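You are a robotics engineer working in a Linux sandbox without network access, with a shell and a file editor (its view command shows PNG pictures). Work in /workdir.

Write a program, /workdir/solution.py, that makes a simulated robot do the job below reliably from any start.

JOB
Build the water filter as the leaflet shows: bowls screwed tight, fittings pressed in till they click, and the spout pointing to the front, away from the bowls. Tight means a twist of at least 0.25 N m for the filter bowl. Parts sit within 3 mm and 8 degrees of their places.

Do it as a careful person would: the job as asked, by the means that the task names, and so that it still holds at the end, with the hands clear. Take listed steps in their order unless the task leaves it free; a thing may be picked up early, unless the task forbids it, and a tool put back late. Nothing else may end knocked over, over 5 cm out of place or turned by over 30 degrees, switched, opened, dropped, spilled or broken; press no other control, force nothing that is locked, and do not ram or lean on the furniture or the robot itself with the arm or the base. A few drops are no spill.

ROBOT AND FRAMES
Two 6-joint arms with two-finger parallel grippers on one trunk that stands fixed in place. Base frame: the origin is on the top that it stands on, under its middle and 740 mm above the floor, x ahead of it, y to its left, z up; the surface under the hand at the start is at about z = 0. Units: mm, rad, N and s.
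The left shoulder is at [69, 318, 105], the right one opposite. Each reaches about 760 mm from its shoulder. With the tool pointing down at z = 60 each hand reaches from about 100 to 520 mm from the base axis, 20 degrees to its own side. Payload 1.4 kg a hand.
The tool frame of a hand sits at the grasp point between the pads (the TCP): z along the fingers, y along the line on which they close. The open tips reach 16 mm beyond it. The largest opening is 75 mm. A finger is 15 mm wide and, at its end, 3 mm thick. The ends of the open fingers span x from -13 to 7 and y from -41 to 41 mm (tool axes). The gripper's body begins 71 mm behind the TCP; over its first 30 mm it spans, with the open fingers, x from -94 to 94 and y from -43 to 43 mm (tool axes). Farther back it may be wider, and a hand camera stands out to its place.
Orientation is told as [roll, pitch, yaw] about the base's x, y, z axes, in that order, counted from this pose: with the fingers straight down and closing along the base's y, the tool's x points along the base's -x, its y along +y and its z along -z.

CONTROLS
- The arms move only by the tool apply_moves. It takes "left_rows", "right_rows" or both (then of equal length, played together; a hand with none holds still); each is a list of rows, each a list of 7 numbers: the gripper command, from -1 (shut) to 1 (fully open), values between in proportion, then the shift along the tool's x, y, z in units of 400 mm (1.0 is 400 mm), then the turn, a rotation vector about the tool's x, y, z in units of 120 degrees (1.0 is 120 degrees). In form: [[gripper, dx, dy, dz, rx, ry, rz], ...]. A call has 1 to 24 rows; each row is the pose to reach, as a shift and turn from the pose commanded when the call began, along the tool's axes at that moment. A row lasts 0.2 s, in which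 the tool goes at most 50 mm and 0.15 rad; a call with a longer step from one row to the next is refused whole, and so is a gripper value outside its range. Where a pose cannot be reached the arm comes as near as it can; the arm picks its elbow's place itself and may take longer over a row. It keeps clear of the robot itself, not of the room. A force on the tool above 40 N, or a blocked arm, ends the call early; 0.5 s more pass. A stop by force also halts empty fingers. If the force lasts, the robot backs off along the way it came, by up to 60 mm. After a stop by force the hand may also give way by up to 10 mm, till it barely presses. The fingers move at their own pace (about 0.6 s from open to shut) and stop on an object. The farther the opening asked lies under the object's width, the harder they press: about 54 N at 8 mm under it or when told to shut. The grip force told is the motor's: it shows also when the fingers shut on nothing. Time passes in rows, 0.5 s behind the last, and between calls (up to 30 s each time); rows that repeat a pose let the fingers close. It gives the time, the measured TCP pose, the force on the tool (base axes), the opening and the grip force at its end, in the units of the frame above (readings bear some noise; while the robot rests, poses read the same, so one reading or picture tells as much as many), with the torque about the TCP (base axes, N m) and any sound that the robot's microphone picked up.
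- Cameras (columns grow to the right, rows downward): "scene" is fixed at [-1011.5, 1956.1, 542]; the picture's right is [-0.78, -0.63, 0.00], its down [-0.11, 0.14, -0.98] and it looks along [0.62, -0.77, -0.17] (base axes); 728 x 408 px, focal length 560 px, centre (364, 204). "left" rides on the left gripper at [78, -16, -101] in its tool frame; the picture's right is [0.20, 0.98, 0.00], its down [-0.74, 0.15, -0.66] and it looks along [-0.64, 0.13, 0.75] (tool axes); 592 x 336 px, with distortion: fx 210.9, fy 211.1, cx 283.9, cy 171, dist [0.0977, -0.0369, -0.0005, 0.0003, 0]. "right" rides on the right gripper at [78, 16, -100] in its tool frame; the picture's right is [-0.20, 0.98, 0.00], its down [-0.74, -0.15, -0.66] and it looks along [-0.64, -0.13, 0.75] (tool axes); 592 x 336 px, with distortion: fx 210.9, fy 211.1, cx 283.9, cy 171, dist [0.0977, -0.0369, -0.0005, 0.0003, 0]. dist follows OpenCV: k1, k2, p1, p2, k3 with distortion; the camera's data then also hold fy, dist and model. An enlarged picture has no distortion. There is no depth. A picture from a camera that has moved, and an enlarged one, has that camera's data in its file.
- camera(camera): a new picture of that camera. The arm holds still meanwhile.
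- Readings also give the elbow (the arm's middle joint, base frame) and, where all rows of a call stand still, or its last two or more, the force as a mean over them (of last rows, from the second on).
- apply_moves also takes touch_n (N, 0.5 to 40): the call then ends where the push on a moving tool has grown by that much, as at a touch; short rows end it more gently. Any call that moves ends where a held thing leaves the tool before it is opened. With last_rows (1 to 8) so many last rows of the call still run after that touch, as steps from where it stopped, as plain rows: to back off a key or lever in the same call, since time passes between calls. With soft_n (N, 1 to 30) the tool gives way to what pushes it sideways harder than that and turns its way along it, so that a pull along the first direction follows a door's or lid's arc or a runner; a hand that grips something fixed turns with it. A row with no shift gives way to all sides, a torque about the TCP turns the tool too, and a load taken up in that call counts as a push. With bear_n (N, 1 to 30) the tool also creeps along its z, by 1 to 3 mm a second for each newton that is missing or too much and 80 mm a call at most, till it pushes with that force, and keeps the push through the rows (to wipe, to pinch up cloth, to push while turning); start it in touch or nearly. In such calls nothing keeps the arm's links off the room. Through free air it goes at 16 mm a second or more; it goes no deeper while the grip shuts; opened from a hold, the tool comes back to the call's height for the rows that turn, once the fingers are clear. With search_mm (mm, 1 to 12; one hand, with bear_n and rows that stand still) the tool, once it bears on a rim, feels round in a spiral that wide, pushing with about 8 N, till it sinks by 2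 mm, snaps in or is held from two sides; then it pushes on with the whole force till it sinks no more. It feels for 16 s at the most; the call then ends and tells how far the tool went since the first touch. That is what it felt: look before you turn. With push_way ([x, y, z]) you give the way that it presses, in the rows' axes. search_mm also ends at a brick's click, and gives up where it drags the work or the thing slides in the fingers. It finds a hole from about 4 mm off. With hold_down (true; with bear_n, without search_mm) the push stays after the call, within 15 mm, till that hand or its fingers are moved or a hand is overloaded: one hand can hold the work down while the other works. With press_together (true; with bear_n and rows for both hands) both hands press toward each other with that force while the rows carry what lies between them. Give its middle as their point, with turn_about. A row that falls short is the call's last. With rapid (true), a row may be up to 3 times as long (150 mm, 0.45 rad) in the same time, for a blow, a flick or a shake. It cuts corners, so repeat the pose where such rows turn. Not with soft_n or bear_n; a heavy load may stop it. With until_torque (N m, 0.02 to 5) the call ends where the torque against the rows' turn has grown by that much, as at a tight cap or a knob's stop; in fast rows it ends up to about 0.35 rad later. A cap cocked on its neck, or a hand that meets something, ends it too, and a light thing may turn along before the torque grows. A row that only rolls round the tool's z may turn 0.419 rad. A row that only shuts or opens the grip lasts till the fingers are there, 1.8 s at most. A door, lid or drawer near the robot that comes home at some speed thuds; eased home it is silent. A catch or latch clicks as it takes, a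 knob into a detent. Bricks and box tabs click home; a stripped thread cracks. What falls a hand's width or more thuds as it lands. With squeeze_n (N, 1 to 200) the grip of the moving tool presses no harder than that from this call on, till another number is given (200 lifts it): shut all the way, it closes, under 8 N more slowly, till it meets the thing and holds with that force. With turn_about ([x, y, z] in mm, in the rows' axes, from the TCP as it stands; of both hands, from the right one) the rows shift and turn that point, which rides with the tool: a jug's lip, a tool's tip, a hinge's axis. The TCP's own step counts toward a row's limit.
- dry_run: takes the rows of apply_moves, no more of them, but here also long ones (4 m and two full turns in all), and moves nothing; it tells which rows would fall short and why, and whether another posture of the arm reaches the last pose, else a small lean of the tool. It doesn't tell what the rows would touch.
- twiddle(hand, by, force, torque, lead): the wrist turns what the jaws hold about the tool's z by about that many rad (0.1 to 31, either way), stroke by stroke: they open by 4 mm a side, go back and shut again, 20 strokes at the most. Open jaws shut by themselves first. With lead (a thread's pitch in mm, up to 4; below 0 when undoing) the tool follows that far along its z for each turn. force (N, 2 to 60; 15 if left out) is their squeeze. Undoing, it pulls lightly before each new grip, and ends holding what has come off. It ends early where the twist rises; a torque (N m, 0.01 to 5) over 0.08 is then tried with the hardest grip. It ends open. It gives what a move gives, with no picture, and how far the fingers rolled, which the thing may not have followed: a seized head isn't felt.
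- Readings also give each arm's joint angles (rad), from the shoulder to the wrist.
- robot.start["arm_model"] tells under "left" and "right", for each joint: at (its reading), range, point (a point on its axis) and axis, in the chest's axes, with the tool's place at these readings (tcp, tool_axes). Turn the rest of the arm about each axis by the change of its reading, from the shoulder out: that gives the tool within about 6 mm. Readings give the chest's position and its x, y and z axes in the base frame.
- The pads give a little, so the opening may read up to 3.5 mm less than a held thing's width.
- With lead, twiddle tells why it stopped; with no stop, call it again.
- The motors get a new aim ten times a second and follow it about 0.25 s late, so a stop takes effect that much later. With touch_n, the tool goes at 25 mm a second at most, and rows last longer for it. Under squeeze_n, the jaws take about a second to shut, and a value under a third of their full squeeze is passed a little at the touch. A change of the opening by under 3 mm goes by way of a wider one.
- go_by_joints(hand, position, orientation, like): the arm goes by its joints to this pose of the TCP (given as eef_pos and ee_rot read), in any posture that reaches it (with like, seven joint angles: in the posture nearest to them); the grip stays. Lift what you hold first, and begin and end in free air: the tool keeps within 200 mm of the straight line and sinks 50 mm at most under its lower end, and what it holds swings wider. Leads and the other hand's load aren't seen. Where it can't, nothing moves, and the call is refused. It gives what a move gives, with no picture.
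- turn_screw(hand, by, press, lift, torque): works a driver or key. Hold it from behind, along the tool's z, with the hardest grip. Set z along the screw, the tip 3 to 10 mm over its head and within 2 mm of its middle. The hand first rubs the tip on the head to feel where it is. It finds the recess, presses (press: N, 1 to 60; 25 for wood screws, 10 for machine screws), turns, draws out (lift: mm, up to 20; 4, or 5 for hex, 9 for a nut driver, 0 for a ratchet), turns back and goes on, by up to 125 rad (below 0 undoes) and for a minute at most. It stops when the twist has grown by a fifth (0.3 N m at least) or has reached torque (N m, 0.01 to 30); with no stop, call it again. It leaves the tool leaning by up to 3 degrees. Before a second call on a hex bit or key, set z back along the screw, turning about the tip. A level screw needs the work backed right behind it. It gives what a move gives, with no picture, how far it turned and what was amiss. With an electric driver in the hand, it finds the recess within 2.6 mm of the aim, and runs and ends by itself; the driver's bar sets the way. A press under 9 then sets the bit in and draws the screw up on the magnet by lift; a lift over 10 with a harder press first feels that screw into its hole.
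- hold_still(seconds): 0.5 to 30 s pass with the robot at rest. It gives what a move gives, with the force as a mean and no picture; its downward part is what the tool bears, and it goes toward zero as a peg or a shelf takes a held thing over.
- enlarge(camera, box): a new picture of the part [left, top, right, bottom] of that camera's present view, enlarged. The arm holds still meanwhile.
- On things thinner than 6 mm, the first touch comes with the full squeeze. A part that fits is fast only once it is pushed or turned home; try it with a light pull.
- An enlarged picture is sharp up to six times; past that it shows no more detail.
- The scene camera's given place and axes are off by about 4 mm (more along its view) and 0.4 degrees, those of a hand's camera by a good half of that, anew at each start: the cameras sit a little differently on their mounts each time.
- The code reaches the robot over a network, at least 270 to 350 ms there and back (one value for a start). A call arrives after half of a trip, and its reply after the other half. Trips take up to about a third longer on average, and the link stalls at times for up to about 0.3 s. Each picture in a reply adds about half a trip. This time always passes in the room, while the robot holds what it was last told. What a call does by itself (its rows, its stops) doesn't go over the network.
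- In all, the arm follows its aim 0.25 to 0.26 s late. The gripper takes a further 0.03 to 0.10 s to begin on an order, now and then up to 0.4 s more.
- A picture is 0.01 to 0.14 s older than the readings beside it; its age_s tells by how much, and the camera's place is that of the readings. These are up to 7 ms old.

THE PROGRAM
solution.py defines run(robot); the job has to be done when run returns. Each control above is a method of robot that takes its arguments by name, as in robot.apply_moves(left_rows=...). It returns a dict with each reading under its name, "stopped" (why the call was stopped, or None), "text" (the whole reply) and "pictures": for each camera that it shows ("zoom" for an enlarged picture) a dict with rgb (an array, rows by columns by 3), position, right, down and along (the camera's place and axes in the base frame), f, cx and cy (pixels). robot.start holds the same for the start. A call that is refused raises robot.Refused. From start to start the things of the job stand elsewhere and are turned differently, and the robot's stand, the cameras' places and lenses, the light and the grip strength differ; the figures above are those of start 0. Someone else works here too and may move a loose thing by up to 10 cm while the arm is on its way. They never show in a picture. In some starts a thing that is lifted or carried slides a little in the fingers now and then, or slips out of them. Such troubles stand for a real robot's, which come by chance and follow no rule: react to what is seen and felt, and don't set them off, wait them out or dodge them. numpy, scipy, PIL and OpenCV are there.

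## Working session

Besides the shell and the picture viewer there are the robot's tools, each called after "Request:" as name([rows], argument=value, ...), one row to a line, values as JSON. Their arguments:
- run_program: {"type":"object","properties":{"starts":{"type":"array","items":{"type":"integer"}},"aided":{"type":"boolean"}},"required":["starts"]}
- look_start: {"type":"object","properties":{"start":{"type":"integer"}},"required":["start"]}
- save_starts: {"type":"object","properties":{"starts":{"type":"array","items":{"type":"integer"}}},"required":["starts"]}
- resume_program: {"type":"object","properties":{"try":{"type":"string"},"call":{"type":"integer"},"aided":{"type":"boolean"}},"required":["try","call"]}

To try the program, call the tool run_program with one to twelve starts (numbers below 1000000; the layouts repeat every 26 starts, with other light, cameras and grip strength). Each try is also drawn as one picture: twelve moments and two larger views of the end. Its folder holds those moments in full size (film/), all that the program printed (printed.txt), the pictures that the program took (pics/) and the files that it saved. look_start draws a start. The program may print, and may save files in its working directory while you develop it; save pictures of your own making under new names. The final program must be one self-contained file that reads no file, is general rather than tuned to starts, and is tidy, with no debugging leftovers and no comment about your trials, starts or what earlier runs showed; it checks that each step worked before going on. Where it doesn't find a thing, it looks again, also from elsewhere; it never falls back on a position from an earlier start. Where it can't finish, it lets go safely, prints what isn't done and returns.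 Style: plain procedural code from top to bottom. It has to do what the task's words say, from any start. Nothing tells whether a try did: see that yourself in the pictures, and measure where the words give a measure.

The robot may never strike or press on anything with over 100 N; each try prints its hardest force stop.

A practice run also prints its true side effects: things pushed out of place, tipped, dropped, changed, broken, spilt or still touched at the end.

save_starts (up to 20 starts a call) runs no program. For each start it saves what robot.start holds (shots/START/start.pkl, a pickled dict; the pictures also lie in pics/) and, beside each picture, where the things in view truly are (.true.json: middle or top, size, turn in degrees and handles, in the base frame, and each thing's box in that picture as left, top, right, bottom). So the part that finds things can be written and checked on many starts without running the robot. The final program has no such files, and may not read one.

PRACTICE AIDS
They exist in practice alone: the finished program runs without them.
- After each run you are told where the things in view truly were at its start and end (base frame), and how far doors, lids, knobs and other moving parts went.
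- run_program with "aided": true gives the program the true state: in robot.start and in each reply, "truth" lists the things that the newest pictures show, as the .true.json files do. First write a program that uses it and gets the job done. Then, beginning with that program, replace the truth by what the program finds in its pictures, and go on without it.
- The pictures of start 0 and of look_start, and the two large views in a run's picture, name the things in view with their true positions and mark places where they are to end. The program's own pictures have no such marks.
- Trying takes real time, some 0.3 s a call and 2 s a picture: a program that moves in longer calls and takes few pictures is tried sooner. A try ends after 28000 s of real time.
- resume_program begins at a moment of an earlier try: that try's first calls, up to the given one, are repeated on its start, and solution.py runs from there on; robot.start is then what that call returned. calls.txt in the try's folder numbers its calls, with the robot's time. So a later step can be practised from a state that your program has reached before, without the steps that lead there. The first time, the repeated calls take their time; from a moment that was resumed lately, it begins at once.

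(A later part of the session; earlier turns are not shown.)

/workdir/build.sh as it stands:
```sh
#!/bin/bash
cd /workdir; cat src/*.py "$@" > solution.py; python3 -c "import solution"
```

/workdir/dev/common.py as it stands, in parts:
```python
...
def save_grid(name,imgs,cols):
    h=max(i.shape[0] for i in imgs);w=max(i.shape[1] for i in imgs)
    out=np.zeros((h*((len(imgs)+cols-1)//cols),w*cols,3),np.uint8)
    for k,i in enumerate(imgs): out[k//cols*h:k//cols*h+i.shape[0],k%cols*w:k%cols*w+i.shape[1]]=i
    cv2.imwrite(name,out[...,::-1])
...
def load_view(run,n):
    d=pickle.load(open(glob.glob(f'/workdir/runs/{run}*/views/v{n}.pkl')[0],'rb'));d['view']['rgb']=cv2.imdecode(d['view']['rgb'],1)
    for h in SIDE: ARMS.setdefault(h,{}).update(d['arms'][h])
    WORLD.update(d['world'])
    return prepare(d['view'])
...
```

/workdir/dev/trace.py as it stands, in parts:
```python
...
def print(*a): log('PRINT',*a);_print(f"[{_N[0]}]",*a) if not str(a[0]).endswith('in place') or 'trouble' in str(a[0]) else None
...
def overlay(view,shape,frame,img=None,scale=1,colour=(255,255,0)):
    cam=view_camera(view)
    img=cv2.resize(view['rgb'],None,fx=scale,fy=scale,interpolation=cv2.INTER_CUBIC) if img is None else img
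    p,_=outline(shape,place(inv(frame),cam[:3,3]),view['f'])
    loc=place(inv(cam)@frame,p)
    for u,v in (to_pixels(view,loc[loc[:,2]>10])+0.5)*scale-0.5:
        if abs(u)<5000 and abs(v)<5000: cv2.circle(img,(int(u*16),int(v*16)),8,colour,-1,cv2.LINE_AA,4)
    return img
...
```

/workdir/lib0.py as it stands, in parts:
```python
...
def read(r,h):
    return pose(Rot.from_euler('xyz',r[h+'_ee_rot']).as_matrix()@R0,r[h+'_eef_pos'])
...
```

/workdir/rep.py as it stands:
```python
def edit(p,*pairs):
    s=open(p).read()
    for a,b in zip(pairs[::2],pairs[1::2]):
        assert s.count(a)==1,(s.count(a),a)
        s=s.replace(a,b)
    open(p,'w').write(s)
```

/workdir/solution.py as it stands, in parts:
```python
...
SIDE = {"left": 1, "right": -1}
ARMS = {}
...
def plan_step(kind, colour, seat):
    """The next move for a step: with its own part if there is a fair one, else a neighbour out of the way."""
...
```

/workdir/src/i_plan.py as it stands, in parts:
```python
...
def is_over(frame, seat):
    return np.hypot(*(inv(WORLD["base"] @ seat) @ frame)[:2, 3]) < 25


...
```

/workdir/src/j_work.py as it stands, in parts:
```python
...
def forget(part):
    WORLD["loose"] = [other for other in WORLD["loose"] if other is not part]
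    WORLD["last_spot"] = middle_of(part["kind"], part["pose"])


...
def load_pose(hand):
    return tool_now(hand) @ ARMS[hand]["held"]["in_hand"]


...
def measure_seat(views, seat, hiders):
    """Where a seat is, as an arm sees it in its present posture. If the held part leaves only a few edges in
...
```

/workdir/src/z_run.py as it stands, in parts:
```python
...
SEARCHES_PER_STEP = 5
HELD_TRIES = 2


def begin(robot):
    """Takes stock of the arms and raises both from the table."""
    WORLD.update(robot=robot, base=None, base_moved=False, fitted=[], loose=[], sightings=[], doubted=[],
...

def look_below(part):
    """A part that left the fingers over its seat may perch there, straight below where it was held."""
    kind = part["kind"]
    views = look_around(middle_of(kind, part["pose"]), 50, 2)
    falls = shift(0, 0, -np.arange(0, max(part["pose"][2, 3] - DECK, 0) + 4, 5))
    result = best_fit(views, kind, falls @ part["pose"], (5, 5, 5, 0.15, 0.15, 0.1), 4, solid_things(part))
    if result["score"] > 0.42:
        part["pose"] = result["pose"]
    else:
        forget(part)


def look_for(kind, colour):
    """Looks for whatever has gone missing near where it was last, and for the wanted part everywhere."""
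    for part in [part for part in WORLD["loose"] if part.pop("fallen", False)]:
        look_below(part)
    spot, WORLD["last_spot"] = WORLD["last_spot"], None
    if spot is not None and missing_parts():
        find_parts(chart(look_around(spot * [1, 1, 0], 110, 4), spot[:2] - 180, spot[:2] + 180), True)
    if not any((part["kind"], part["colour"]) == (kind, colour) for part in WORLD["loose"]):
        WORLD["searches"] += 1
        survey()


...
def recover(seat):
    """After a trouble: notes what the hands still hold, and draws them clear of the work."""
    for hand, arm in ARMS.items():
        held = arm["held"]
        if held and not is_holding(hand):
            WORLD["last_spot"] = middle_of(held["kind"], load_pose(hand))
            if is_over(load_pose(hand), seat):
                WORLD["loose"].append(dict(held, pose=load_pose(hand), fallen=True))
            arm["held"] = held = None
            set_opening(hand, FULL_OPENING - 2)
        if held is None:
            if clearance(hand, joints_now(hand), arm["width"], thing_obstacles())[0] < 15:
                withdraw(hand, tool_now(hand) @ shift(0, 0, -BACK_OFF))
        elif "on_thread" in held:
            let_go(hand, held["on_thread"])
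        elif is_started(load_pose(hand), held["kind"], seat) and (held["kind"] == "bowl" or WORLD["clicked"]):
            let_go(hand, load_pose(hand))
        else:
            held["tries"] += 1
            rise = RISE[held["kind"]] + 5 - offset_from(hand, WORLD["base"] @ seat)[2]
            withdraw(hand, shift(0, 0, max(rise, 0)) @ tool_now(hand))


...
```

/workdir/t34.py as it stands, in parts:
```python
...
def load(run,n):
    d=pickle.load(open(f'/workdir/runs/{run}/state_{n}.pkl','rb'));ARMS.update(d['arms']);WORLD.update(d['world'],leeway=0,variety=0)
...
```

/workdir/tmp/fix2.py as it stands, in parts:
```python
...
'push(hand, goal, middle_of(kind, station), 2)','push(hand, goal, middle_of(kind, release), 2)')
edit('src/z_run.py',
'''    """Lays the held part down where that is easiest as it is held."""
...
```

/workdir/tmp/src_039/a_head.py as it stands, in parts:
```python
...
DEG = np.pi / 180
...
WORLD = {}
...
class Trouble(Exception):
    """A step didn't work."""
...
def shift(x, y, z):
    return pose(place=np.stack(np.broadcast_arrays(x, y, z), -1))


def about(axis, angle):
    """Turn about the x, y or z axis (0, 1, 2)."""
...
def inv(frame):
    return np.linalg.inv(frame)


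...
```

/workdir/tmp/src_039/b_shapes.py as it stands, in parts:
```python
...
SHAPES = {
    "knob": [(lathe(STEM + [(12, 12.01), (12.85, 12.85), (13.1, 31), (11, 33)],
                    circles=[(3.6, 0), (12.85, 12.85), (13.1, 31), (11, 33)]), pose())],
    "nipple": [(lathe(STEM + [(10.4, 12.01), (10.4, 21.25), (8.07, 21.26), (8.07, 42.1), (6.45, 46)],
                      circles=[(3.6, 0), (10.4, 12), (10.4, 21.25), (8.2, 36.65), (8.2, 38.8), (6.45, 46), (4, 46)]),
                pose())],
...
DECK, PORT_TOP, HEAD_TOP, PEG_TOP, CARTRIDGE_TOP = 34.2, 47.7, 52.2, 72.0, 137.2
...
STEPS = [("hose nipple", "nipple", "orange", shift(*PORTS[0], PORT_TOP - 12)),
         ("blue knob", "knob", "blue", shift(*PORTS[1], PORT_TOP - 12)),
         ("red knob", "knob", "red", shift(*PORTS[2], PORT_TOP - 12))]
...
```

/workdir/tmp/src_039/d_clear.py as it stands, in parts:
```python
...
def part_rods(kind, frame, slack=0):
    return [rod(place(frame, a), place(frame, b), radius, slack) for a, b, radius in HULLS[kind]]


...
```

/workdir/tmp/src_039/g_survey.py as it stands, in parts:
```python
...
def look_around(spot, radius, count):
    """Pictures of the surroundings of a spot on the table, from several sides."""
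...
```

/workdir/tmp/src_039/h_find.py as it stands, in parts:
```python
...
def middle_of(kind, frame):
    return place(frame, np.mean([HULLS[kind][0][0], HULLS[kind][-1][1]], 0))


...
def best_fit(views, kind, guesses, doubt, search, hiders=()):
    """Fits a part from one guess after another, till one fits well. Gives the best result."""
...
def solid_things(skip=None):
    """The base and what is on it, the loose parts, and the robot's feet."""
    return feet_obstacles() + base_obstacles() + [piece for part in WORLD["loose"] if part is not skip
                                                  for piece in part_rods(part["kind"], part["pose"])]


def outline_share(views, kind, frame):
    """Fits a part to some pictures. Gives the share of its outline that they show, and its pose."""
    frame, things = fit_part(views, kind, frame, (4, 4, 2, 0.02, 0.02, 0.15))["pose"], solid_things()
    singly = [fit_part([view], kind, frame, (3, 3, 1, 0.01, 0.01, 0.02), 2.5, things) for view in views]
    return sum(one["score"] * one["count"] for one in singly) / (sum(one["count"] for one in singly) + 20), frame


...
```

View /workdir/tmp/v.png

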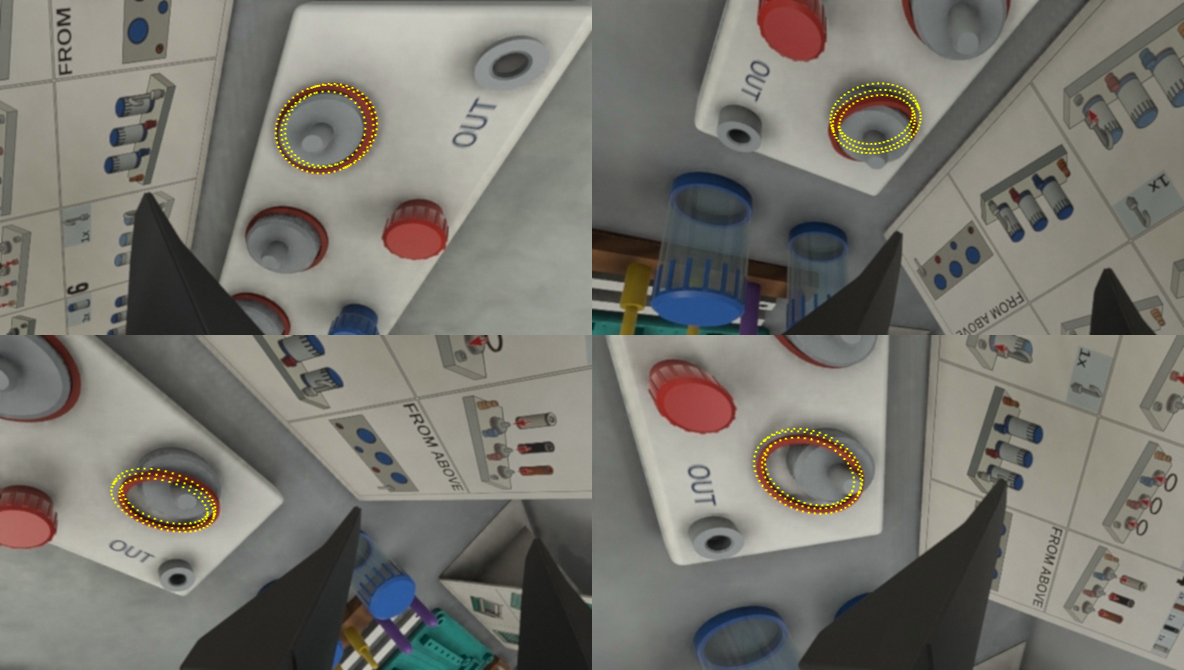

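```bash
cd /workdir && cat > t35.py <<'E'
from D import *
import time
seat=STEPS[5][3];imgs=[]
def trial(run,ns,seat):
    views=[load_view(run,n) for n in ns];kind='ring';expected=WORLD['base']@seat
    WORLD['loose']=[p for p in WORLD['loose'] if p['kind']!='ring' or not is_over(p['pose'],seat)]
    frame=measure_seat(views,seat,part_rods(kind,expected))
    g0=shift(0,0,np.array([0,4,8,12,18]))
    A=about(2,np.arange(0,360,30)*DEG)
    g1=np.concatenate([g0,A@shift(1,0,9)@about(1,14*DEG),A@shift(14,0,10)@about(1,22*DEG)])
    t=time.time();R=[outline_share(views,kind,frame@g) for g in g1]
    print(run,ns,np.array([r[0] for r in R]).round(2).tolist(),'%.1fs'%(time.time()-t))
    s,p=max(R,key=first);off=inv(frame)@p
    print('  best %.2f'%s,off[:3,3],'tilt %.0f'%(np.arccos(off[2,2].clip(-1,1))/DEG),middle_of('ring',p))
    for v in views: imgs.append(overlay(v,SHAPES['ring'],p))
trial('039_start109',(257,260),seat);trial('039_start109',(366,368),seat)
save_grid('tmp/v.png',imgs,2)
E
python3 t35.py; grep -n "def look_around" -A32 src/g_survey.py
```

```text
039_start109 (257, 260) [0.36, 0.37, 0.39, 0.36, 0.3, 0.26, 0.36, 0.42, 0.44, 0.34, 0.32, 0.31, 0.29, 0.31, 0.29, 0.25, 0.27, 0.2, 0.24, 0.21, 0.19, 0.14, 0.2, 0.27, 0.23, 0.26, 0.2, 0.14, 0.23] 2.6s
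  best 0.44 [-0.   1.1  9.3] tilt 13 [414.4   1.9  47.6]
039_start109 (366, 368) [0.27, 0.27, 0.27, 0.25, 0.25, 0.25, 0.3, 0.31, 0.27, 0.29, 0.28, 0.23, 0.24, 0.23, 0.27, 0.23, 0.21, 0.24, 0.18, 0.13, 0.13, 0.11, 0.09, 0.11, 0.21, 0.25, 0.33, 0.6, 0.26] 2.5s
  best 0.60 [  3.9 -11.9  10.8] tilt 25 [400.7  -2.   48.5]
180:def look_around(spot, radius, count):
181-    """Pictures of the surroundings of a spot on the table, from several sides."""
182-    hand = "left" if spot[1] > 0 else "right"
183-    hand = hand if ARMS[hand]["held"] is None else other_hand(hand)
184-    park(other_hand(hand))
185-    points = np.array([(spot[0] + x, spot[1] + y, np.clip(spot[2] - 50, 20, 100))
186-                       for x in (-radius, 0, radius) for y in (-radius, 0, radius)])
187-    pool = look_outs(hand)
188-    quality, rays = sight_quality(hand, pool, points)
189-    hiders = [piece for piece in solid_things() if distances(points[len(points) // 2], piece) > 12]
190-    ends = np.broadcast_to(points, rays.shape).reshape(-1, 3)
191-    quality *= 0.1 + 0.9 * in_sight(ends, ends - 220 * rays.reshape(-1, 3), hiders).reshape(quality.shape)
192-    views, wanted = [], np.ones_like(quality)
193-    for _ in range(count):
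194-        best = (quality * wanted).sum(1).argmax()
195-        travel(hand, pool[best])
196-        views.append(take_view(hand, None if radius > 60 else np.vstack([points, points + [0, 0, 120]])))
197-        wanted *= 1 - np.sqrt(quality[best]) * (0.3 + 0.65 * np.exp(-((rays - rays[best]) ** 2).sum(-1) / 0.3 ** 2))
198-    return views
199-
200-
```

View /workdir/tmp/v.png

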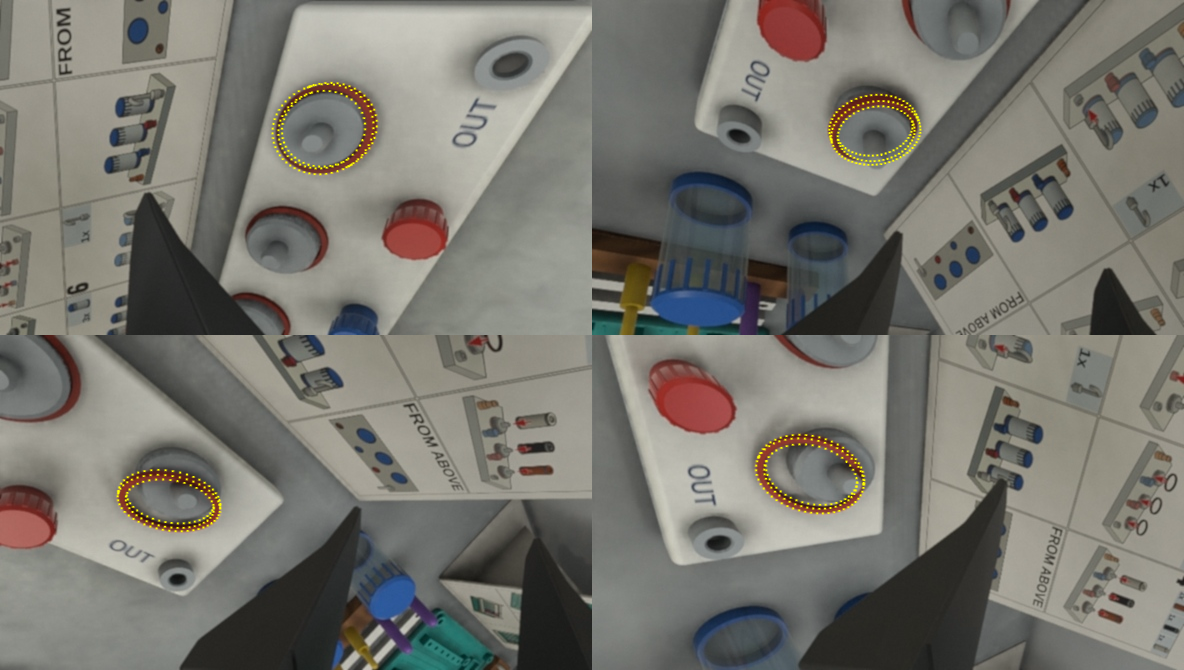

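```bash
cd /workdir && python3 - <<'E'
from rep import edit
edit('src/z_run.py','''HELD_TRIES = 2
''','''HELD_TRIES = 2
# A ring that doesn't drop hangs askew round its head, or lies aslant between the head's top and the deck.
RING_PERCHES = np.concatenate([about(2, np.arange(0, 360, 15) * DEG) @ shift(out, 0, 9.5) @ about(1, slant * DEG)
                               for out, slant in ((1, 14), (13, 24))])
''','''def look_below(part):
    """A part that left the fingers over its seat may perch there, straight below where it was held."""
    kind = part["kind"]
    views = look_around(middle_of(kind, part["pose"]), 50, 2)
    falls = shift(0, 0, -np.arange(0, max(part["pose"][2, 3] - DECK, 0) + 4, 5))
    result = best_fit(views, kind, falls @ part["pose"], (5, 5, 5, 0.15, 0.15, 0.1), 4, solid_things(part))
    if result["score"] > 0.42:
        part["pose"] = result["pose"]
    else:
        forget(part)
''','''def look_below(part, seat):
    """A part that left the fingers over its seat may perch there, below where it was held."""
    kind = part["kind"]
    views = look_around(middle_of(kind, part["pose"]), 50, 2)
    forget(part)
    falls = shift(0, 0, -np.arange(0, max(part["pose"][2, 3] - DECK, 0) + 4, 5))
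    guesses = [best_fit(views, kind, falls @ part["pose"], (5, 5, 5, 0.15, 0.15, 0.1), 4, solid_things())["pose"]]
    if kind == "ring":
        guesses += list(WORLD["base"] @ seat @ RING_PERCHES)
    share, frame = max((outline_share(views, kind, guess) for guess in guesses), key=first)
    if share > 0.4:
        WORLD["loose"].append(dict(part, pose=frame))
''','''    for part in [part for part in WORLD["loose"] if part.pop("fallen", False)]:
        look_below(part)
''','''    for part in [part for part in WORLD["loose"] if "fell_over" in part]:
        look_below(part, part.pop("fell_over"))
''','''        forget(part)
        raise Trouble(f"the {kind} isn't in its place")''','''        part["fell_over"] = seat
        raise Trouble(f"the {kind} isn't in its place")''','''pose=load_pose(hand), fallen=True))''','''pose=load_pose(hand), fell_over=seat))''')
E
sed -i 's/fell_over/perch/g' src/z_run.py; grep -n "perch\|fallen" src/*.py
cat > t35.py <<'E'
from D import *
import time
imgs=[]
def trial(run,ns,seat,kind='ring',colour='red'):
    global look_around
    views=[load_view(run,n) for n in ns];look_around=lambda *a:views
    WORLD['loose']=[p for p in WORLD['loose'] if p['kind']!=kind or not is_over(p['pose'],seat)]
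    part=dict(kind=kind,colour=colour,pose=WORLD['base']@seat);WORLD['loose'].append(part);n=len(WORLD['loose'])
    look_below(part,seat)
    if len(WORLD['loose'])<n: print(run,ns,'not found');return
    p=WORLD['loose'][-1]['pose'];off=inv(WORLD['base']@seat)@p
    print(run,ns,'share %.2f'%outline_share(views,kind,p)[0] if 0 else '',off[:3,3],'tilt %.0f'%(np.arccos(off[2,2].clip(-1,1))/DEG),middle_of(kind,p))
_o=outline_share;S=[]
def outline_share(*a):
    r=_o(*a);S.append(r[0]);return r
for ns,k in (((257,260),5),((366,368),5),((252,253),4),((242,243),4),((181,182),5),((197,198),5),((86,88),3)):
    S.clear()
    try: trial('039_start109',ns,STEPS[k][3]);print('   max %.2f first %.2f'%(max(S),S[0]))
    except Exception as e: print(ns,repr(e))
E
python3 t35.py
```

```text
src/z_run.py:59:    """A part that left the fingers over its seat may perch there, below where it was held."""
src/z_run.py:74:    for part in [part for part in WORLD["loose"] if "perch" in part]:
src/z_run.py:75:        look_below(part, part.pop("perch"))
src/z_run.py:123:        part["perch"] = seat
src/z_run.py:183:                WORLD["loose"].append(dict(held, pose=load_pose(hand), perch=seat))
(257, 260) KeyError('lens')
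(366, 368) KeyError('lens')
(252, 253) KeyError('robot')
(242, 243) KeyError('robot')
(181, 182) KeyError('lens')
(197, 198) KeyError('robot')
(86, 88) KeyError('lens')
```

```bash
cd /workdir && sed -i 's/^import time/import time,D/; s/    global look_around//; s/;look_around=lambda \*a:views/;D.look_around=lambda *a:views/' t35.py && python3 - <<'E'
s=open('/workdir/t35.py').read()
s=s.replace("for ns,k in ((","D.outline_share=outline_share\nfor ns,k in ((")
open('/workdir/t35.py','w').write(s)
E
python3 t35.py
```

```text
039_start109 (257, 260)  [-1.   1.2 10.9] tilt 14 [414.2   2.1  47.3]
   max 0.45 first 0.31
039_start109 (366, 368)  [  3.3 -10.7  12.3] tilt 26 [400.7  -1.9  48.6]
   max 0.61 first 0.26
039_start109 (252, 253)  [ 0.7 -0.3  0.9] tilt 1 [414.8  88.7  37.4]
   max 0.45 first 0.45
039_start109 (242, 243) not found
   max 0.37 first 0.28
039_start109 (181, 182) not found
   max 0.25 first 0.25
039_start109 (197, 198) not found
   max 0.27 first 0.27
039_start109 (86, 88) not found
   max 0.00 first 0.00
```

```bash
cd /workdir && cat >> t35.py <<'E'
for ns in ((257,260),(366,368)):
    trial('039_start109',ns,STEPS[5][3])
    d=pickle.load(open('runs/039_start109/state_368.pkl','rb'))
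    WORLD['clutter']=d['world']['clutter']
    for h in SIDE: ARMS[h]=d['arms'][h]
    p=plan_step('ring','red',STEPS[5][3])
    print('plan %.2f'%p['worth'],p['hand'],'lean %.0f'%(np.arccos(-p['grasp'][2,2])/DEG),p['station'] is None, is_over(p['part']['pose'],STEPS[5][3]))
E
python3 t35.py | tail -4; ./build.sh; awk 'length>120' solution.py; wc -l solution.py; python3 -m pyflakes solution.py 2>&1 | head; python3 - <<'E'
import ast,builtins
src=open('/workdir/solution.py').read();t=ast.parse(src)
top={n.name for n in t.body if isinstance(n,(ast.FunctionDef,ast.ClassDef))}
for n in t.body:
    if isinstance(n,(ast.Assign,ast.AugAssign)):
        for x in ast.walk(n):
            if isinstance(x,ast.Name) and isinstance(x.ctx,ast.Store): top.add(x.id)
    if isinstance(n,(ast.Import,ast.ImportFrom)): top|={(a.asname or a.name) for a in n.names}
used=set()
for f in t.body:
    loc={x.id for x in ast.walk(f) if isinstance(x,ast.Name) and isinstance(x.ctx,ast.Store)}|{x.arg for x in ast.walk(f) if isinstance(x,ast.arg)}|{x.name for x in ast.walk(f) if isinstance(x,(ast.FunctionDef,ast.ExceptHandler))}
    for x in ast.walk(f):
        if isinstance(x,ast.Name) and isinstance(x.ctx,ast.Load):
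            used.add(x.id)
            if x.id not in loc|top|set(dir(builtins)): print('undefined',x.id,x.lineno)
print('unused',sorted(n for n in top-used if len(n)>1))
E
grep -n "open(\|pickle\|print(\|start[0-9]\|trial\|truth" solution.py
```

```text
039_start109 (257, 260)  [-1.   1.2 10.9] tilt 14 [414.2   2.1  47.3]
plan 0.61 left lean 28 True True
039_start109 (366, 368)  [  3.3 -10.7  12.3] tilt 26 [400.7  -1.9  48.6]
plan 0.56 left lean 13 True True
2110 solution.py
python3.13: No module named pyflakes
unused ['run']
215:# The readings are not the truth. Each arm's error is: joint offsets, joint gains, a shift and turn of
2071:        print(f"trouble: {trouble}")
2081:            print(f"{name}: in place")
2110:    print("not done: " + ", ".join(left) if left else "the water filter is built")
```

```bash
cd /workdir && cat src/c_arm.py src/e_move.py src/k_screw.py
```

```text
# ---------------------------------------------------------------- the arms' geometry
# Joint angles: base, shoulder, elbow, wrist pitch, wrist swing, roll; signed alike for both arms.

LOW = np.array([-2.4, -1.535, 0.40, -1.535, -1.535, -2.059])
HIGH = np.array([2.4, 2.059, 3.0, 1.535, 1.535, 2.059])
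MIDDLE = np.array([0, 0.5, 1.3, 1.0, 0, 0])
HOME = np.array([0, 0.44, 1.29, 1.42, 0, 0])
STIFFNESS = np.array([80, 80, 80, 10, 10, 10]) * 1000.0
FRICTION = np.array([0.42, 0.25, 0.92, 0.8, 0.62, 0.68]) * DEG
LEAST_MOVE = np.array([0.4, 0.6, 0.6, 0.9, 0.9, 0.9]) * DEG
BASE_PLAY = 0.18 * DEG
DOWN = about(1, np.pi)
FULL_OPENING = 75.0


def links(hand, q):
    """The frame of each joint and, last, of the tool."""
    q = np.moveaxis(np.asarray(q), -1, 0)
    base = shift(60, 300 * SIDE[hand], 105) @ about(2, q[0])
    shoulder = base @ shift(20, 0, 0) @ about(1, q[1])
    elbow = shoulder @ shift(0, 0, 264) @ about(1, q[2] - np.pi / 2)
    pitch = elbow @ shift(245, 0, 60) @ about(1, q[3] - np.pi / 2)
    swing = pitch @ shift(0, 0, -74) @ about(0, q[4])
    roll = swing @ about(2, q[5])
    return base, shoulder, elbow, pitch, swing, roll, roll @ DOWN @ shift(44, 0, 166.3)


def solve_joints(hand, tool):
    """Joint angles for a tool pose; NaN where the arm is too short."""
    wrist = tool @ shift(-44, 0, -166.3)
    x, y, z = np.moveaxis(wrist[..., :3, 3] - [60, 300 * SIDE[hand], 105], -1, 0)
    heading = np.arctan2(y, x)
    m = about(2, -heading) @ tool @ DOWN
    pitch = np.arctan2(m[..., 0, 2], m[..., 2, 2])
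    out, up = np.hypot(x, y) - 20 + 74 * np.sin(pitch), z + 74 * np.cos(pitch)
    forearm = np.hypot(245, 60)
    cosine = (out ** 2 + up ** 2 - 264 ** 2 - forearm ** 2) / (2 * 264 * forearm)
    bend = np.arccos(np.where(np.abs(cosine) <= 1, cosine, np.nan))
    shoulder = np.arctan2(out, up) - np.arctan2(forearm * np.sin(bend), 264 + forearm * cosine)
    elbow = bend + np.arctan2(60, 245)
    return np.stack([heading, shoulder, elbow, pitch + np.pi - shoulder - elbow,
                     -np.arcsin(np.clip(m[..., 1, 2], -1, 1)), np.arctan2(m[..., 1, 0], m[..., 1, 1])], -1)


def jacobian(hand, q, point):
    """How a point that rides with the tool moves, and how the tool turns, for each joint."""
    frames = links(hand, q)
    axes = np.array([frame[:3, axis] for frame, axis in zip(frames, (2, 1, 1, 1, 0, 2))])
    return np.vstack([np.cross(axes, [point - frame[:3, 3] for frame in frames[:6]]).T, axes.T])


# The readings are not the truth. Each arm's error is: joint offsets, joint gains, a shift and turn of
# its foot, a shift and turn of its camera. Plans are made in true terms, orders in the readings' terms.
ERROR_SPREAD = np.r_[[2.5 * DEG] * 6, [0.01] * 6, [15] * 3, [0.2 * DEG] * 3, [2.5] * 3, [0.25 * DEG] * 3]


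def true_joints(error, read):
    return read + error[:6] + error[6:12] * (read - MIDDLE)


def read_joints(hand, q):
    error = ARMS[hand]["error"]
    return (q - error[:6] + error[6:12] * MIDDLE) / (1 + error[6:12])


def foot(hand):
    return from_six(ARMS[hand]["error"][12:18])


def camera_mount(hand):
    return from_six(ARMS[hand]["error"][18:]) @ ARMS[hand]["mount"]


def tool_at(hand, q):
    return foot(hand) @ links(hand, q)[-1]


def joints_for(hand, tool):
    return solve_joints(hand, inv(foot(hand)) @ tool)


def joints_now(hand):
    arm = ARMS[hand]
    return true_joints(arm["error"], arm["read"] + arm["play"])


def tool_now(hand):
    return tool_at(hand, joints_now(hand))


def joint_room(hand, q):
    """Distance to the nearest joint limit; negative where the pose is out of reach."""
    read = read_joints(hand, q)
    return np.nan_to_num(np.minimum(read - LOW, HIGH - read).min(-1), nan=-1.0)


# ---------------------------------------------------------------- moving

def take_readings(reply):
    for hand, arm in ARMS.items():
        turn = Rotation.from_euler("xyz", reply[f"{hand}_ee_rot"]).as_matrix()
        read = solve_joints(hand, pose(turn @ DOWN[:3, :3], reply[f"{hand}_eef_pos"]))
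        if np.isnan(read).any():
            angles, side = np.delete(reply[f"{hand}_joint angles"], 2), SIDE[hand]
            read = (angles - [0, 0, 0, 0, np.pi / 2, 0]) * [-side, 1, 1, 1, side, side]
        arm["play"][0] = np.clip(arm["play"][0] - (read - arm.get("read", read))[0], -BASE_PLAY, BASE_PLAY)
        arm.update(read=read, width=reply[f"{hand}_width"], force=np.array(reply[f"{hand}_force"]),
                   moment=np.array(reply[f"{hand}_moment"]))
    listen(reply)


def listen(reply):
    """Notes whether the fitting in work has snapped in, or has come out again."""
    for line in reply["text"].splitlines():
        if line.startswith("heard") and ("snap" in line or "pop" in line):
            WORLD["clicked"] = line.rfind("snap") > line.rfind("pop")


def steps_needed(poses, step, turn):
    change = inv(poses[:-1]) @ poses[1:]
    turns = np.arccos(np.clip((np.trace(change[:, :3, :3], axis1=1, axis2=2) - 1) / 2, -1, 1))
    return np.maximum(np.linalg.norm(change[:, :3, 3], axis=1) / step, turns / turn)


def send(hand, orders, rest=2, **options):
    """Plays a list of motor aims, then stands still for some rows. If the call ends early, gives the reason."""
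    arm = ARMS[hand]
    aims = [arm["order"]]
    for order in np.clip(orders, LOW - [0, 0, 0.1, 0, 0, 0], HIGH):
        between = np.linspace(aims[-1], order, 9)
        count = int(8 * steps_needed(links(hand, between)[-1], 46, 0.128).max()) + 1
        aims += list(np.linspace(aims[-1], order, count + 1)[1:])
    aims = aims[1:] + [aims[-1]] * rest
    for start in range(0, len(aims), 24):
        batch = np.array(aims[start:start + 24])
        changes = inv(links(hand, arm["order"])[-1]) @ links(hand, batch)[-1]
        rows = [[arm["grip"], *(to_six(change) / np.repeat([400, 120 * DEG], 3)).tolist()] for change in changes]
        reply = WORLD["robot"].apply_moves(**{f"{hand}_rows": rows}, **options)
        take_readings(reply)
        arm["order"] = batch[-1]
        reason = reply["stopped"] or next((line for line in reply["text"].splitlines() if "out of reach" in line), None)
        if reason:
            arm["order"], arm["lost"], ARMS[other_hand(hand)]["lost"] = arm["read"].copy(), True, True
            return reason
    return None


def renew_order(hand):
    """Rows count from the last order, which a stop or a release leaves in doubt: gives it in absolute terms."""
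    arm = ARMS[hand]
    tool = links(hand, arm["order"])[-1]
    turn = Rotation.from_matrix((tool @ DOWN)[:3, :3]).as_euler("xyz")
    if arm["lost"]:
        try:
            reply = WORLD["robot"].go_by_joints(hand=hand, position=tool[:3, 3].tolist(), orientation=turn.tolist())
        except WORLD["robot"].Refused:
            return
        take_readings(reply)
        arm["lost"] = bool(reply["stopped"])


def friction(hand, q):
    """How far each joint trails its motor's aim. At the shoulder that grows with the arm's reach."""
    shoulder, _, wrist = links(hand, q)[1:4]
    return FRICTION + [0, 0.0031 * DEG * np.linalg.norm((wrist - shoulder)[:2, 3]), 0, 0, 0, 0]


def follow(hand, path, push=0, rest=2, learn=0.8, **options):
    """Moves through true joint angles. Each motor is led by its friction, by its last seen sag, and by
    the deflection that a wanted push (joint torques) needs. In free air it learns the sag anew."""
    arm, last, orders = ARMS[hand], joints_now(hand), []
    for q in path:
        going = np.abs(q - last) > 0.04 * DEG
        arm["way"] = np.where(going, np.sign(q - last), 0.5 * arm["way"])
        lead = arm["way"] * friction(hand, q)
        play = np.r_[BASE_PLAY * arm["way"][0] if going[0] else -arm["play"][0], np.zeros(5)]
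        orders.append(read_joints(hand, q) + play + lead + arm["sag"] + push / STIFFNESS)
        last = np.where(going, q, last)
    reason = send(hand, orders, rest, **options)
    if learn and not reason and np.abs(arm["order"] - arm["read"] - lead).max() > 5 * DEG:
        reason, arm["lost"] = "it lags far behind", True
        send(hand, [arm["read"]])
    if reason:
        WORLD["shunned"] += [] if options else [(hand, path[-1])]
        raise Trouble(f"the {hand} arm ended short of its goal: {reason}")
    if learn:
        sag = np.clip(arm["order"] - arm["read"] - lead, -1.5 * DEG, 1.5 * DEG)
        arm["sag"] = arm["sag"] + going * learn * (sag - arm["sag"])


def miss(hand, goal, tip):
    """How far a point of the tool's frame is from where the goal pose would put it."""
    return place(goal, tip) - place(tool_now(hand), tip)


def settle(hand, goal, back, within, tip=(0, 0, 8), tries=6, most=np.inf):
    """Works the tool onto a pose in free air. The joints stick in small moves, so it comes from the same
    way back each time, till it is within the tolerances along the room's axes or meets the force most."""
    arm, q = ARMS[hand], reachable(hand, goal)
    away = reachable(hand, pose(place=back) @ goal) - q
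    away = np.where(away < 0, -1, 1) * np.maximum(np.abs(away), LEAST_MOVE)
    for turn in range(tries):
        if np.linalg.norm(miss(hand, goal, tip) / within) < 1 + 0.15 * turn:
            return
        follow(hand, q + np.outer([1, 1.1, 0.6, 0.25, 0], away), learn=0.6 if turn else 0.9)
        arm["play"][0] = -BASE_PLAY * arm["way"][0]
        if arm["force"] @ unit(back) > most:
            send(hand, [arm["read"]])
            return


def reachable(hand, tools):
    q = joints_for(hand, tools)
    if np.min(joint_room(hand, q)) < -0.02:
        raise Trouble(f"a pose is out of the {hand} arm's reach")
    return q


def straight(start, end, step=12.0):
    six = to_six(inv(start) @ end)
    count = int(max(np.linalg.norm(six[:3]) / step, np.linalg.norm(six[3:]) / (step / 200))) + 1
    return np.array([start @ from_six(six * k / count) for k in range(1, count + 1)])


def glide(hand, goal, step=12.0, **options):
    follow(hand, reachable(hand, straight(tool_now(hand), goal, step)), **options)


def set_opening(hand, opening):
    """Shuts or opens the fingers. Before they open, the arm stops pressing on what they hold."""
    arm = ARMS[hand]
    if opening:
        send(hand, [arm["read"] + arm["sag"]], rest=0)
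        arm["lost"] = True
    arm["grip"] = float(np.clip(2 * opening / FULL_OPENING - 1, -1, 1))
    if send(hand, [arm["order"]], rest=3):
        send(hand, [arm["order"]], rest=3)


def load_balls(hand):
    held = ARMS[hand]["held"]
    return None if held is None else part_balls(held["kind"], held["in_hand"])


def travel(hand, goal, opening=None):
    """Goes to true joint angles by a way that keeps clear of everything known."""
    renew_order(hand)
    arm, start, load = ARMS[hand], joints_now(hand), load_balls(hand)
    wide = max(arm["width"], opening or 0)
    obstacles = thing_obstacles() + robot_obstacles(hand)
    ends = np.array([start, goal])
    at_ends = clearance(hand, ends, wide, obstacles, load)
    end_points = tool_at(hand, ends)[:, :3, 3]
    lifts = shift(0, 0, np.array([20, 45, 80, 130]))[:, None] @ tool_at(hand, ends)
    raised = ends[RANDOM.integers(2, size=90)] + RANDOM.normal(size=(90, 6)) * [0.15, 0.3, 0.25, 0.3, 0.2, 0.3]
    raised += RANDOM.random((90, 1)) * [0, -0.6, -0.1, -0.3, 0, 0]
    upright = np.array([(q[0], -0.2, 1.3, 1.0, 0, q[5]) for q in ends])
    nodes = np.vstack([ends, joints_for(hand, lifts).reshape(-1, 6), upright, raised])
    nodes = nodes[np.r_[True, True, joint_room(hand, nodes[2:]) > 0.02]]

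    def is_clear(q, margin):
        away = np.linalg.norm(tool_at(hand, q)[:, None, :3, 3] - end_points, axis=-1)
        needed = np.minimum(margin, (np.minimum(at_ends, margin) - 3 + 0.12 * away).min(1))
        return clearance(hand, q, wide, obstacles, load) >= needed

    for margin in (28, 15, 7):
        free = nodes[np.r_[True, True, is_clear(nodes[2:], margin)]]
        cost = np.linalg.norm((free[:, None] - free) * [450, 400, 350, 240, 170, 100], axis=-1) + 25
        checked = set()
        for _ in range(150):
            length, before = dijkstra(cost, indices=1, return_predecessors=True)
            if not np.isfinite(length[0]):
                break
            route = [0]
            while route[-1] != 1:
                route.append(before[route[-1]])
            legs = list(zip(route, route[1:]))
            for a, b in (leg for leg in legs if leg not in checked):
                if not is_clear(np.linspace(free[a], free[b], int(cost[a, b] / 12) + 2), margin).all():
                    cost[a, b] = cost[b, a] = np.inf
                    break
                checked.add((a, b))
            else:
                if opening is not None:
                    arm["grip"] = 2 * opening / FULL_OPENING - 1
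                for a, b in legs:
                    fine = np.linspace(free[a], free[b], 21)
                    count = int(20 * steps_needed(links(hand, fine)[-1], 40, 0.12).max()) + 1
                    eased = np.r_[np.arange(1, count) / count, 1 - 0.4 / count, 1]
                    follow(hand, free[a] + eased[:, None] * (free[b] - free[a]),
                           rest=3 if b == 1 else 0, learn=0.8 * (b == 1))
                renew_order(hand)
                return
    raise Trouble(f"no clear way for the {hand} arm")


def park(hand):
    """Raises an arm out of the other's way."""
    if np.abs(joints_now(hand) - parked(hand)).max() > 0.15:
        travel(hand, parked(hand))




# ---------------------------------------------------------------- screwing a bowl on

PITCH = 3.0
# The reading at which a bowl is tight. It includes up to 0.2 N m of the arm's own friction.
TIGHT = 0.65


def twist(hand, frame):
    """The torque with which the hand turns clockwise about a seat's axis."""
    arm = ARMS[hand]
    return arm["moment"][2] + np.cross((tool_now(hand) - frame)[:3, 3], arm["force"])[2] / 1000


def stroke_range(hand, frame, grip, spin):
    """The least and the greatest spin, on either side of the present one, that the hand has room for."""
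    spins = spin + np.arange(-150, 151, 10) * DEG
    obstacles = station_obstacles(hand, ARMS[hand]["held"], frame)
    worth = rate(hand, "bowl", frame @ shift(0, 0, 4) @ about(2, spins) @ grip, 0, obstacles)
    worth *= joint_room(hand, joints_for(hand, frame @ about(2, spins - 0.15) @ grip)) > 0
    for least in (0.3, 0.15, 0):
        labels = ndimage.label((worth > least) | (spins == spin))[0]
        free = spins[labels == labels[len(spins) // 2]]
        if np.ptp(free) > 1:
            break
    if np.ptp(free) < 0.3:
        raise Trouble("there is no room to turn the bowl")
    return free[0], free[-1]


def turn_bowl(hand, frame, grip, start, end, step, force=0, **options):
    """Turns the hand about a bowl's axis, bearing down with a force. Gives the spin that it has reached."""
    spins = np.linspace(start, end, int(abs(end - start) / step + 0.99) + 1)[1:]
    path = reachable(hand, frame @ about(2, spins) @ grip)
    down = jacobian(hand, path[len(path) // 2], frame[:3, 3]).T @ [0, 0, -force, 0, 0, 0]
    try:
        follow(hand, path, down, learn=0, **options)
    except Trouble:
        if not options or not is_holding(hand):
            raise
        return start + spin_of(inv(frame @ about(2, start)) @ tool_now(hand) @ inv(grip))
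    return end


def screw_on(hand, frame):
    """Screws the held bowl down, stroke by stroke, till it is tight."""
    now = inv(frame) @ load_pose(hand)
    height, spin = now[2, 3], spin_of(now)
    grip = inv(frame @ shift(0, 0, height) @ about(2, spin)) @ tool_now(hand)
    ARMS[hand]["held"]["in_hand"] = inv(grip)
    low, high = stroke_range(hand, frame, grip, spin)
    turned = 0.0
    while turned < 28:
        above = max(min(height, 9.5) - PITCH * turned / (2 * np.pi), 0)
        level = ARMS[hand]["held"]["on_thread"] = frame @ shift(0, 0, above)
        if spin < low + 0.15:
            set_opening(hand, FULL_OPENING - 2)
            renew_order(hand)
            follow(hand, reachable(hand, level @ about(2, np.linspace(spin, high, 18)[1:]) @ grip))
            settle(hand, level @ about(2, high) @ grip, (0, 0, 6), (3, 3, 5), tries=3)
            set_opening(hand, 0)
            spin = high
        if not is_holding(hand):
            raise Trouble("the bowl has left the fingers")
        start = spin
        step = 0.1 if turned + spin - low < 14 else 0.05 if turned + spin - low < 18 else 0.03
        spin = turn_bowl(hand, level, grip, spin, low, step, 2.5 if turned < 3 else 0, until_torque=0.3)
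        for _ in range(6 if spin != low or twist(hand, frame) > 0.33 else 0):
            if twist(hand, frame) < TIGHT and spin > low - 0.1:
                spin = turn_bowl(hand, level, grip, spin, spin - 0.04, 0.04)
        if twist(hand, frame) >= TIGHT:
            return
        turned += max(start - spin, 0.2)
    raise Trouble("the bowl doesn't get tight")
```

```bash
cd /workdir && rm -rf tmp/src_040 && cp -r src tmp/src_040 && cp solution.py tmp/solution_040.py && md5sum solution.py && tail -12 solution.py
```

```text
73d439bfc6499a036ca3f37180462fe7  solution.py

def run(robot):
    attempt(begin, robot)
    for _ in range(3):
        if WORLD["clutter"] is None:
            attempt(survey)
    for step in STEPS if WORLD["clutter"] is not None else ():
        if not do_step(*step):
            break
    leave()
    left = [step[0] for step in STEPS[len(WORLD["fitted"]):]]
    print("not done: " + ", ".join(left) if left else "the water filter is built")
```

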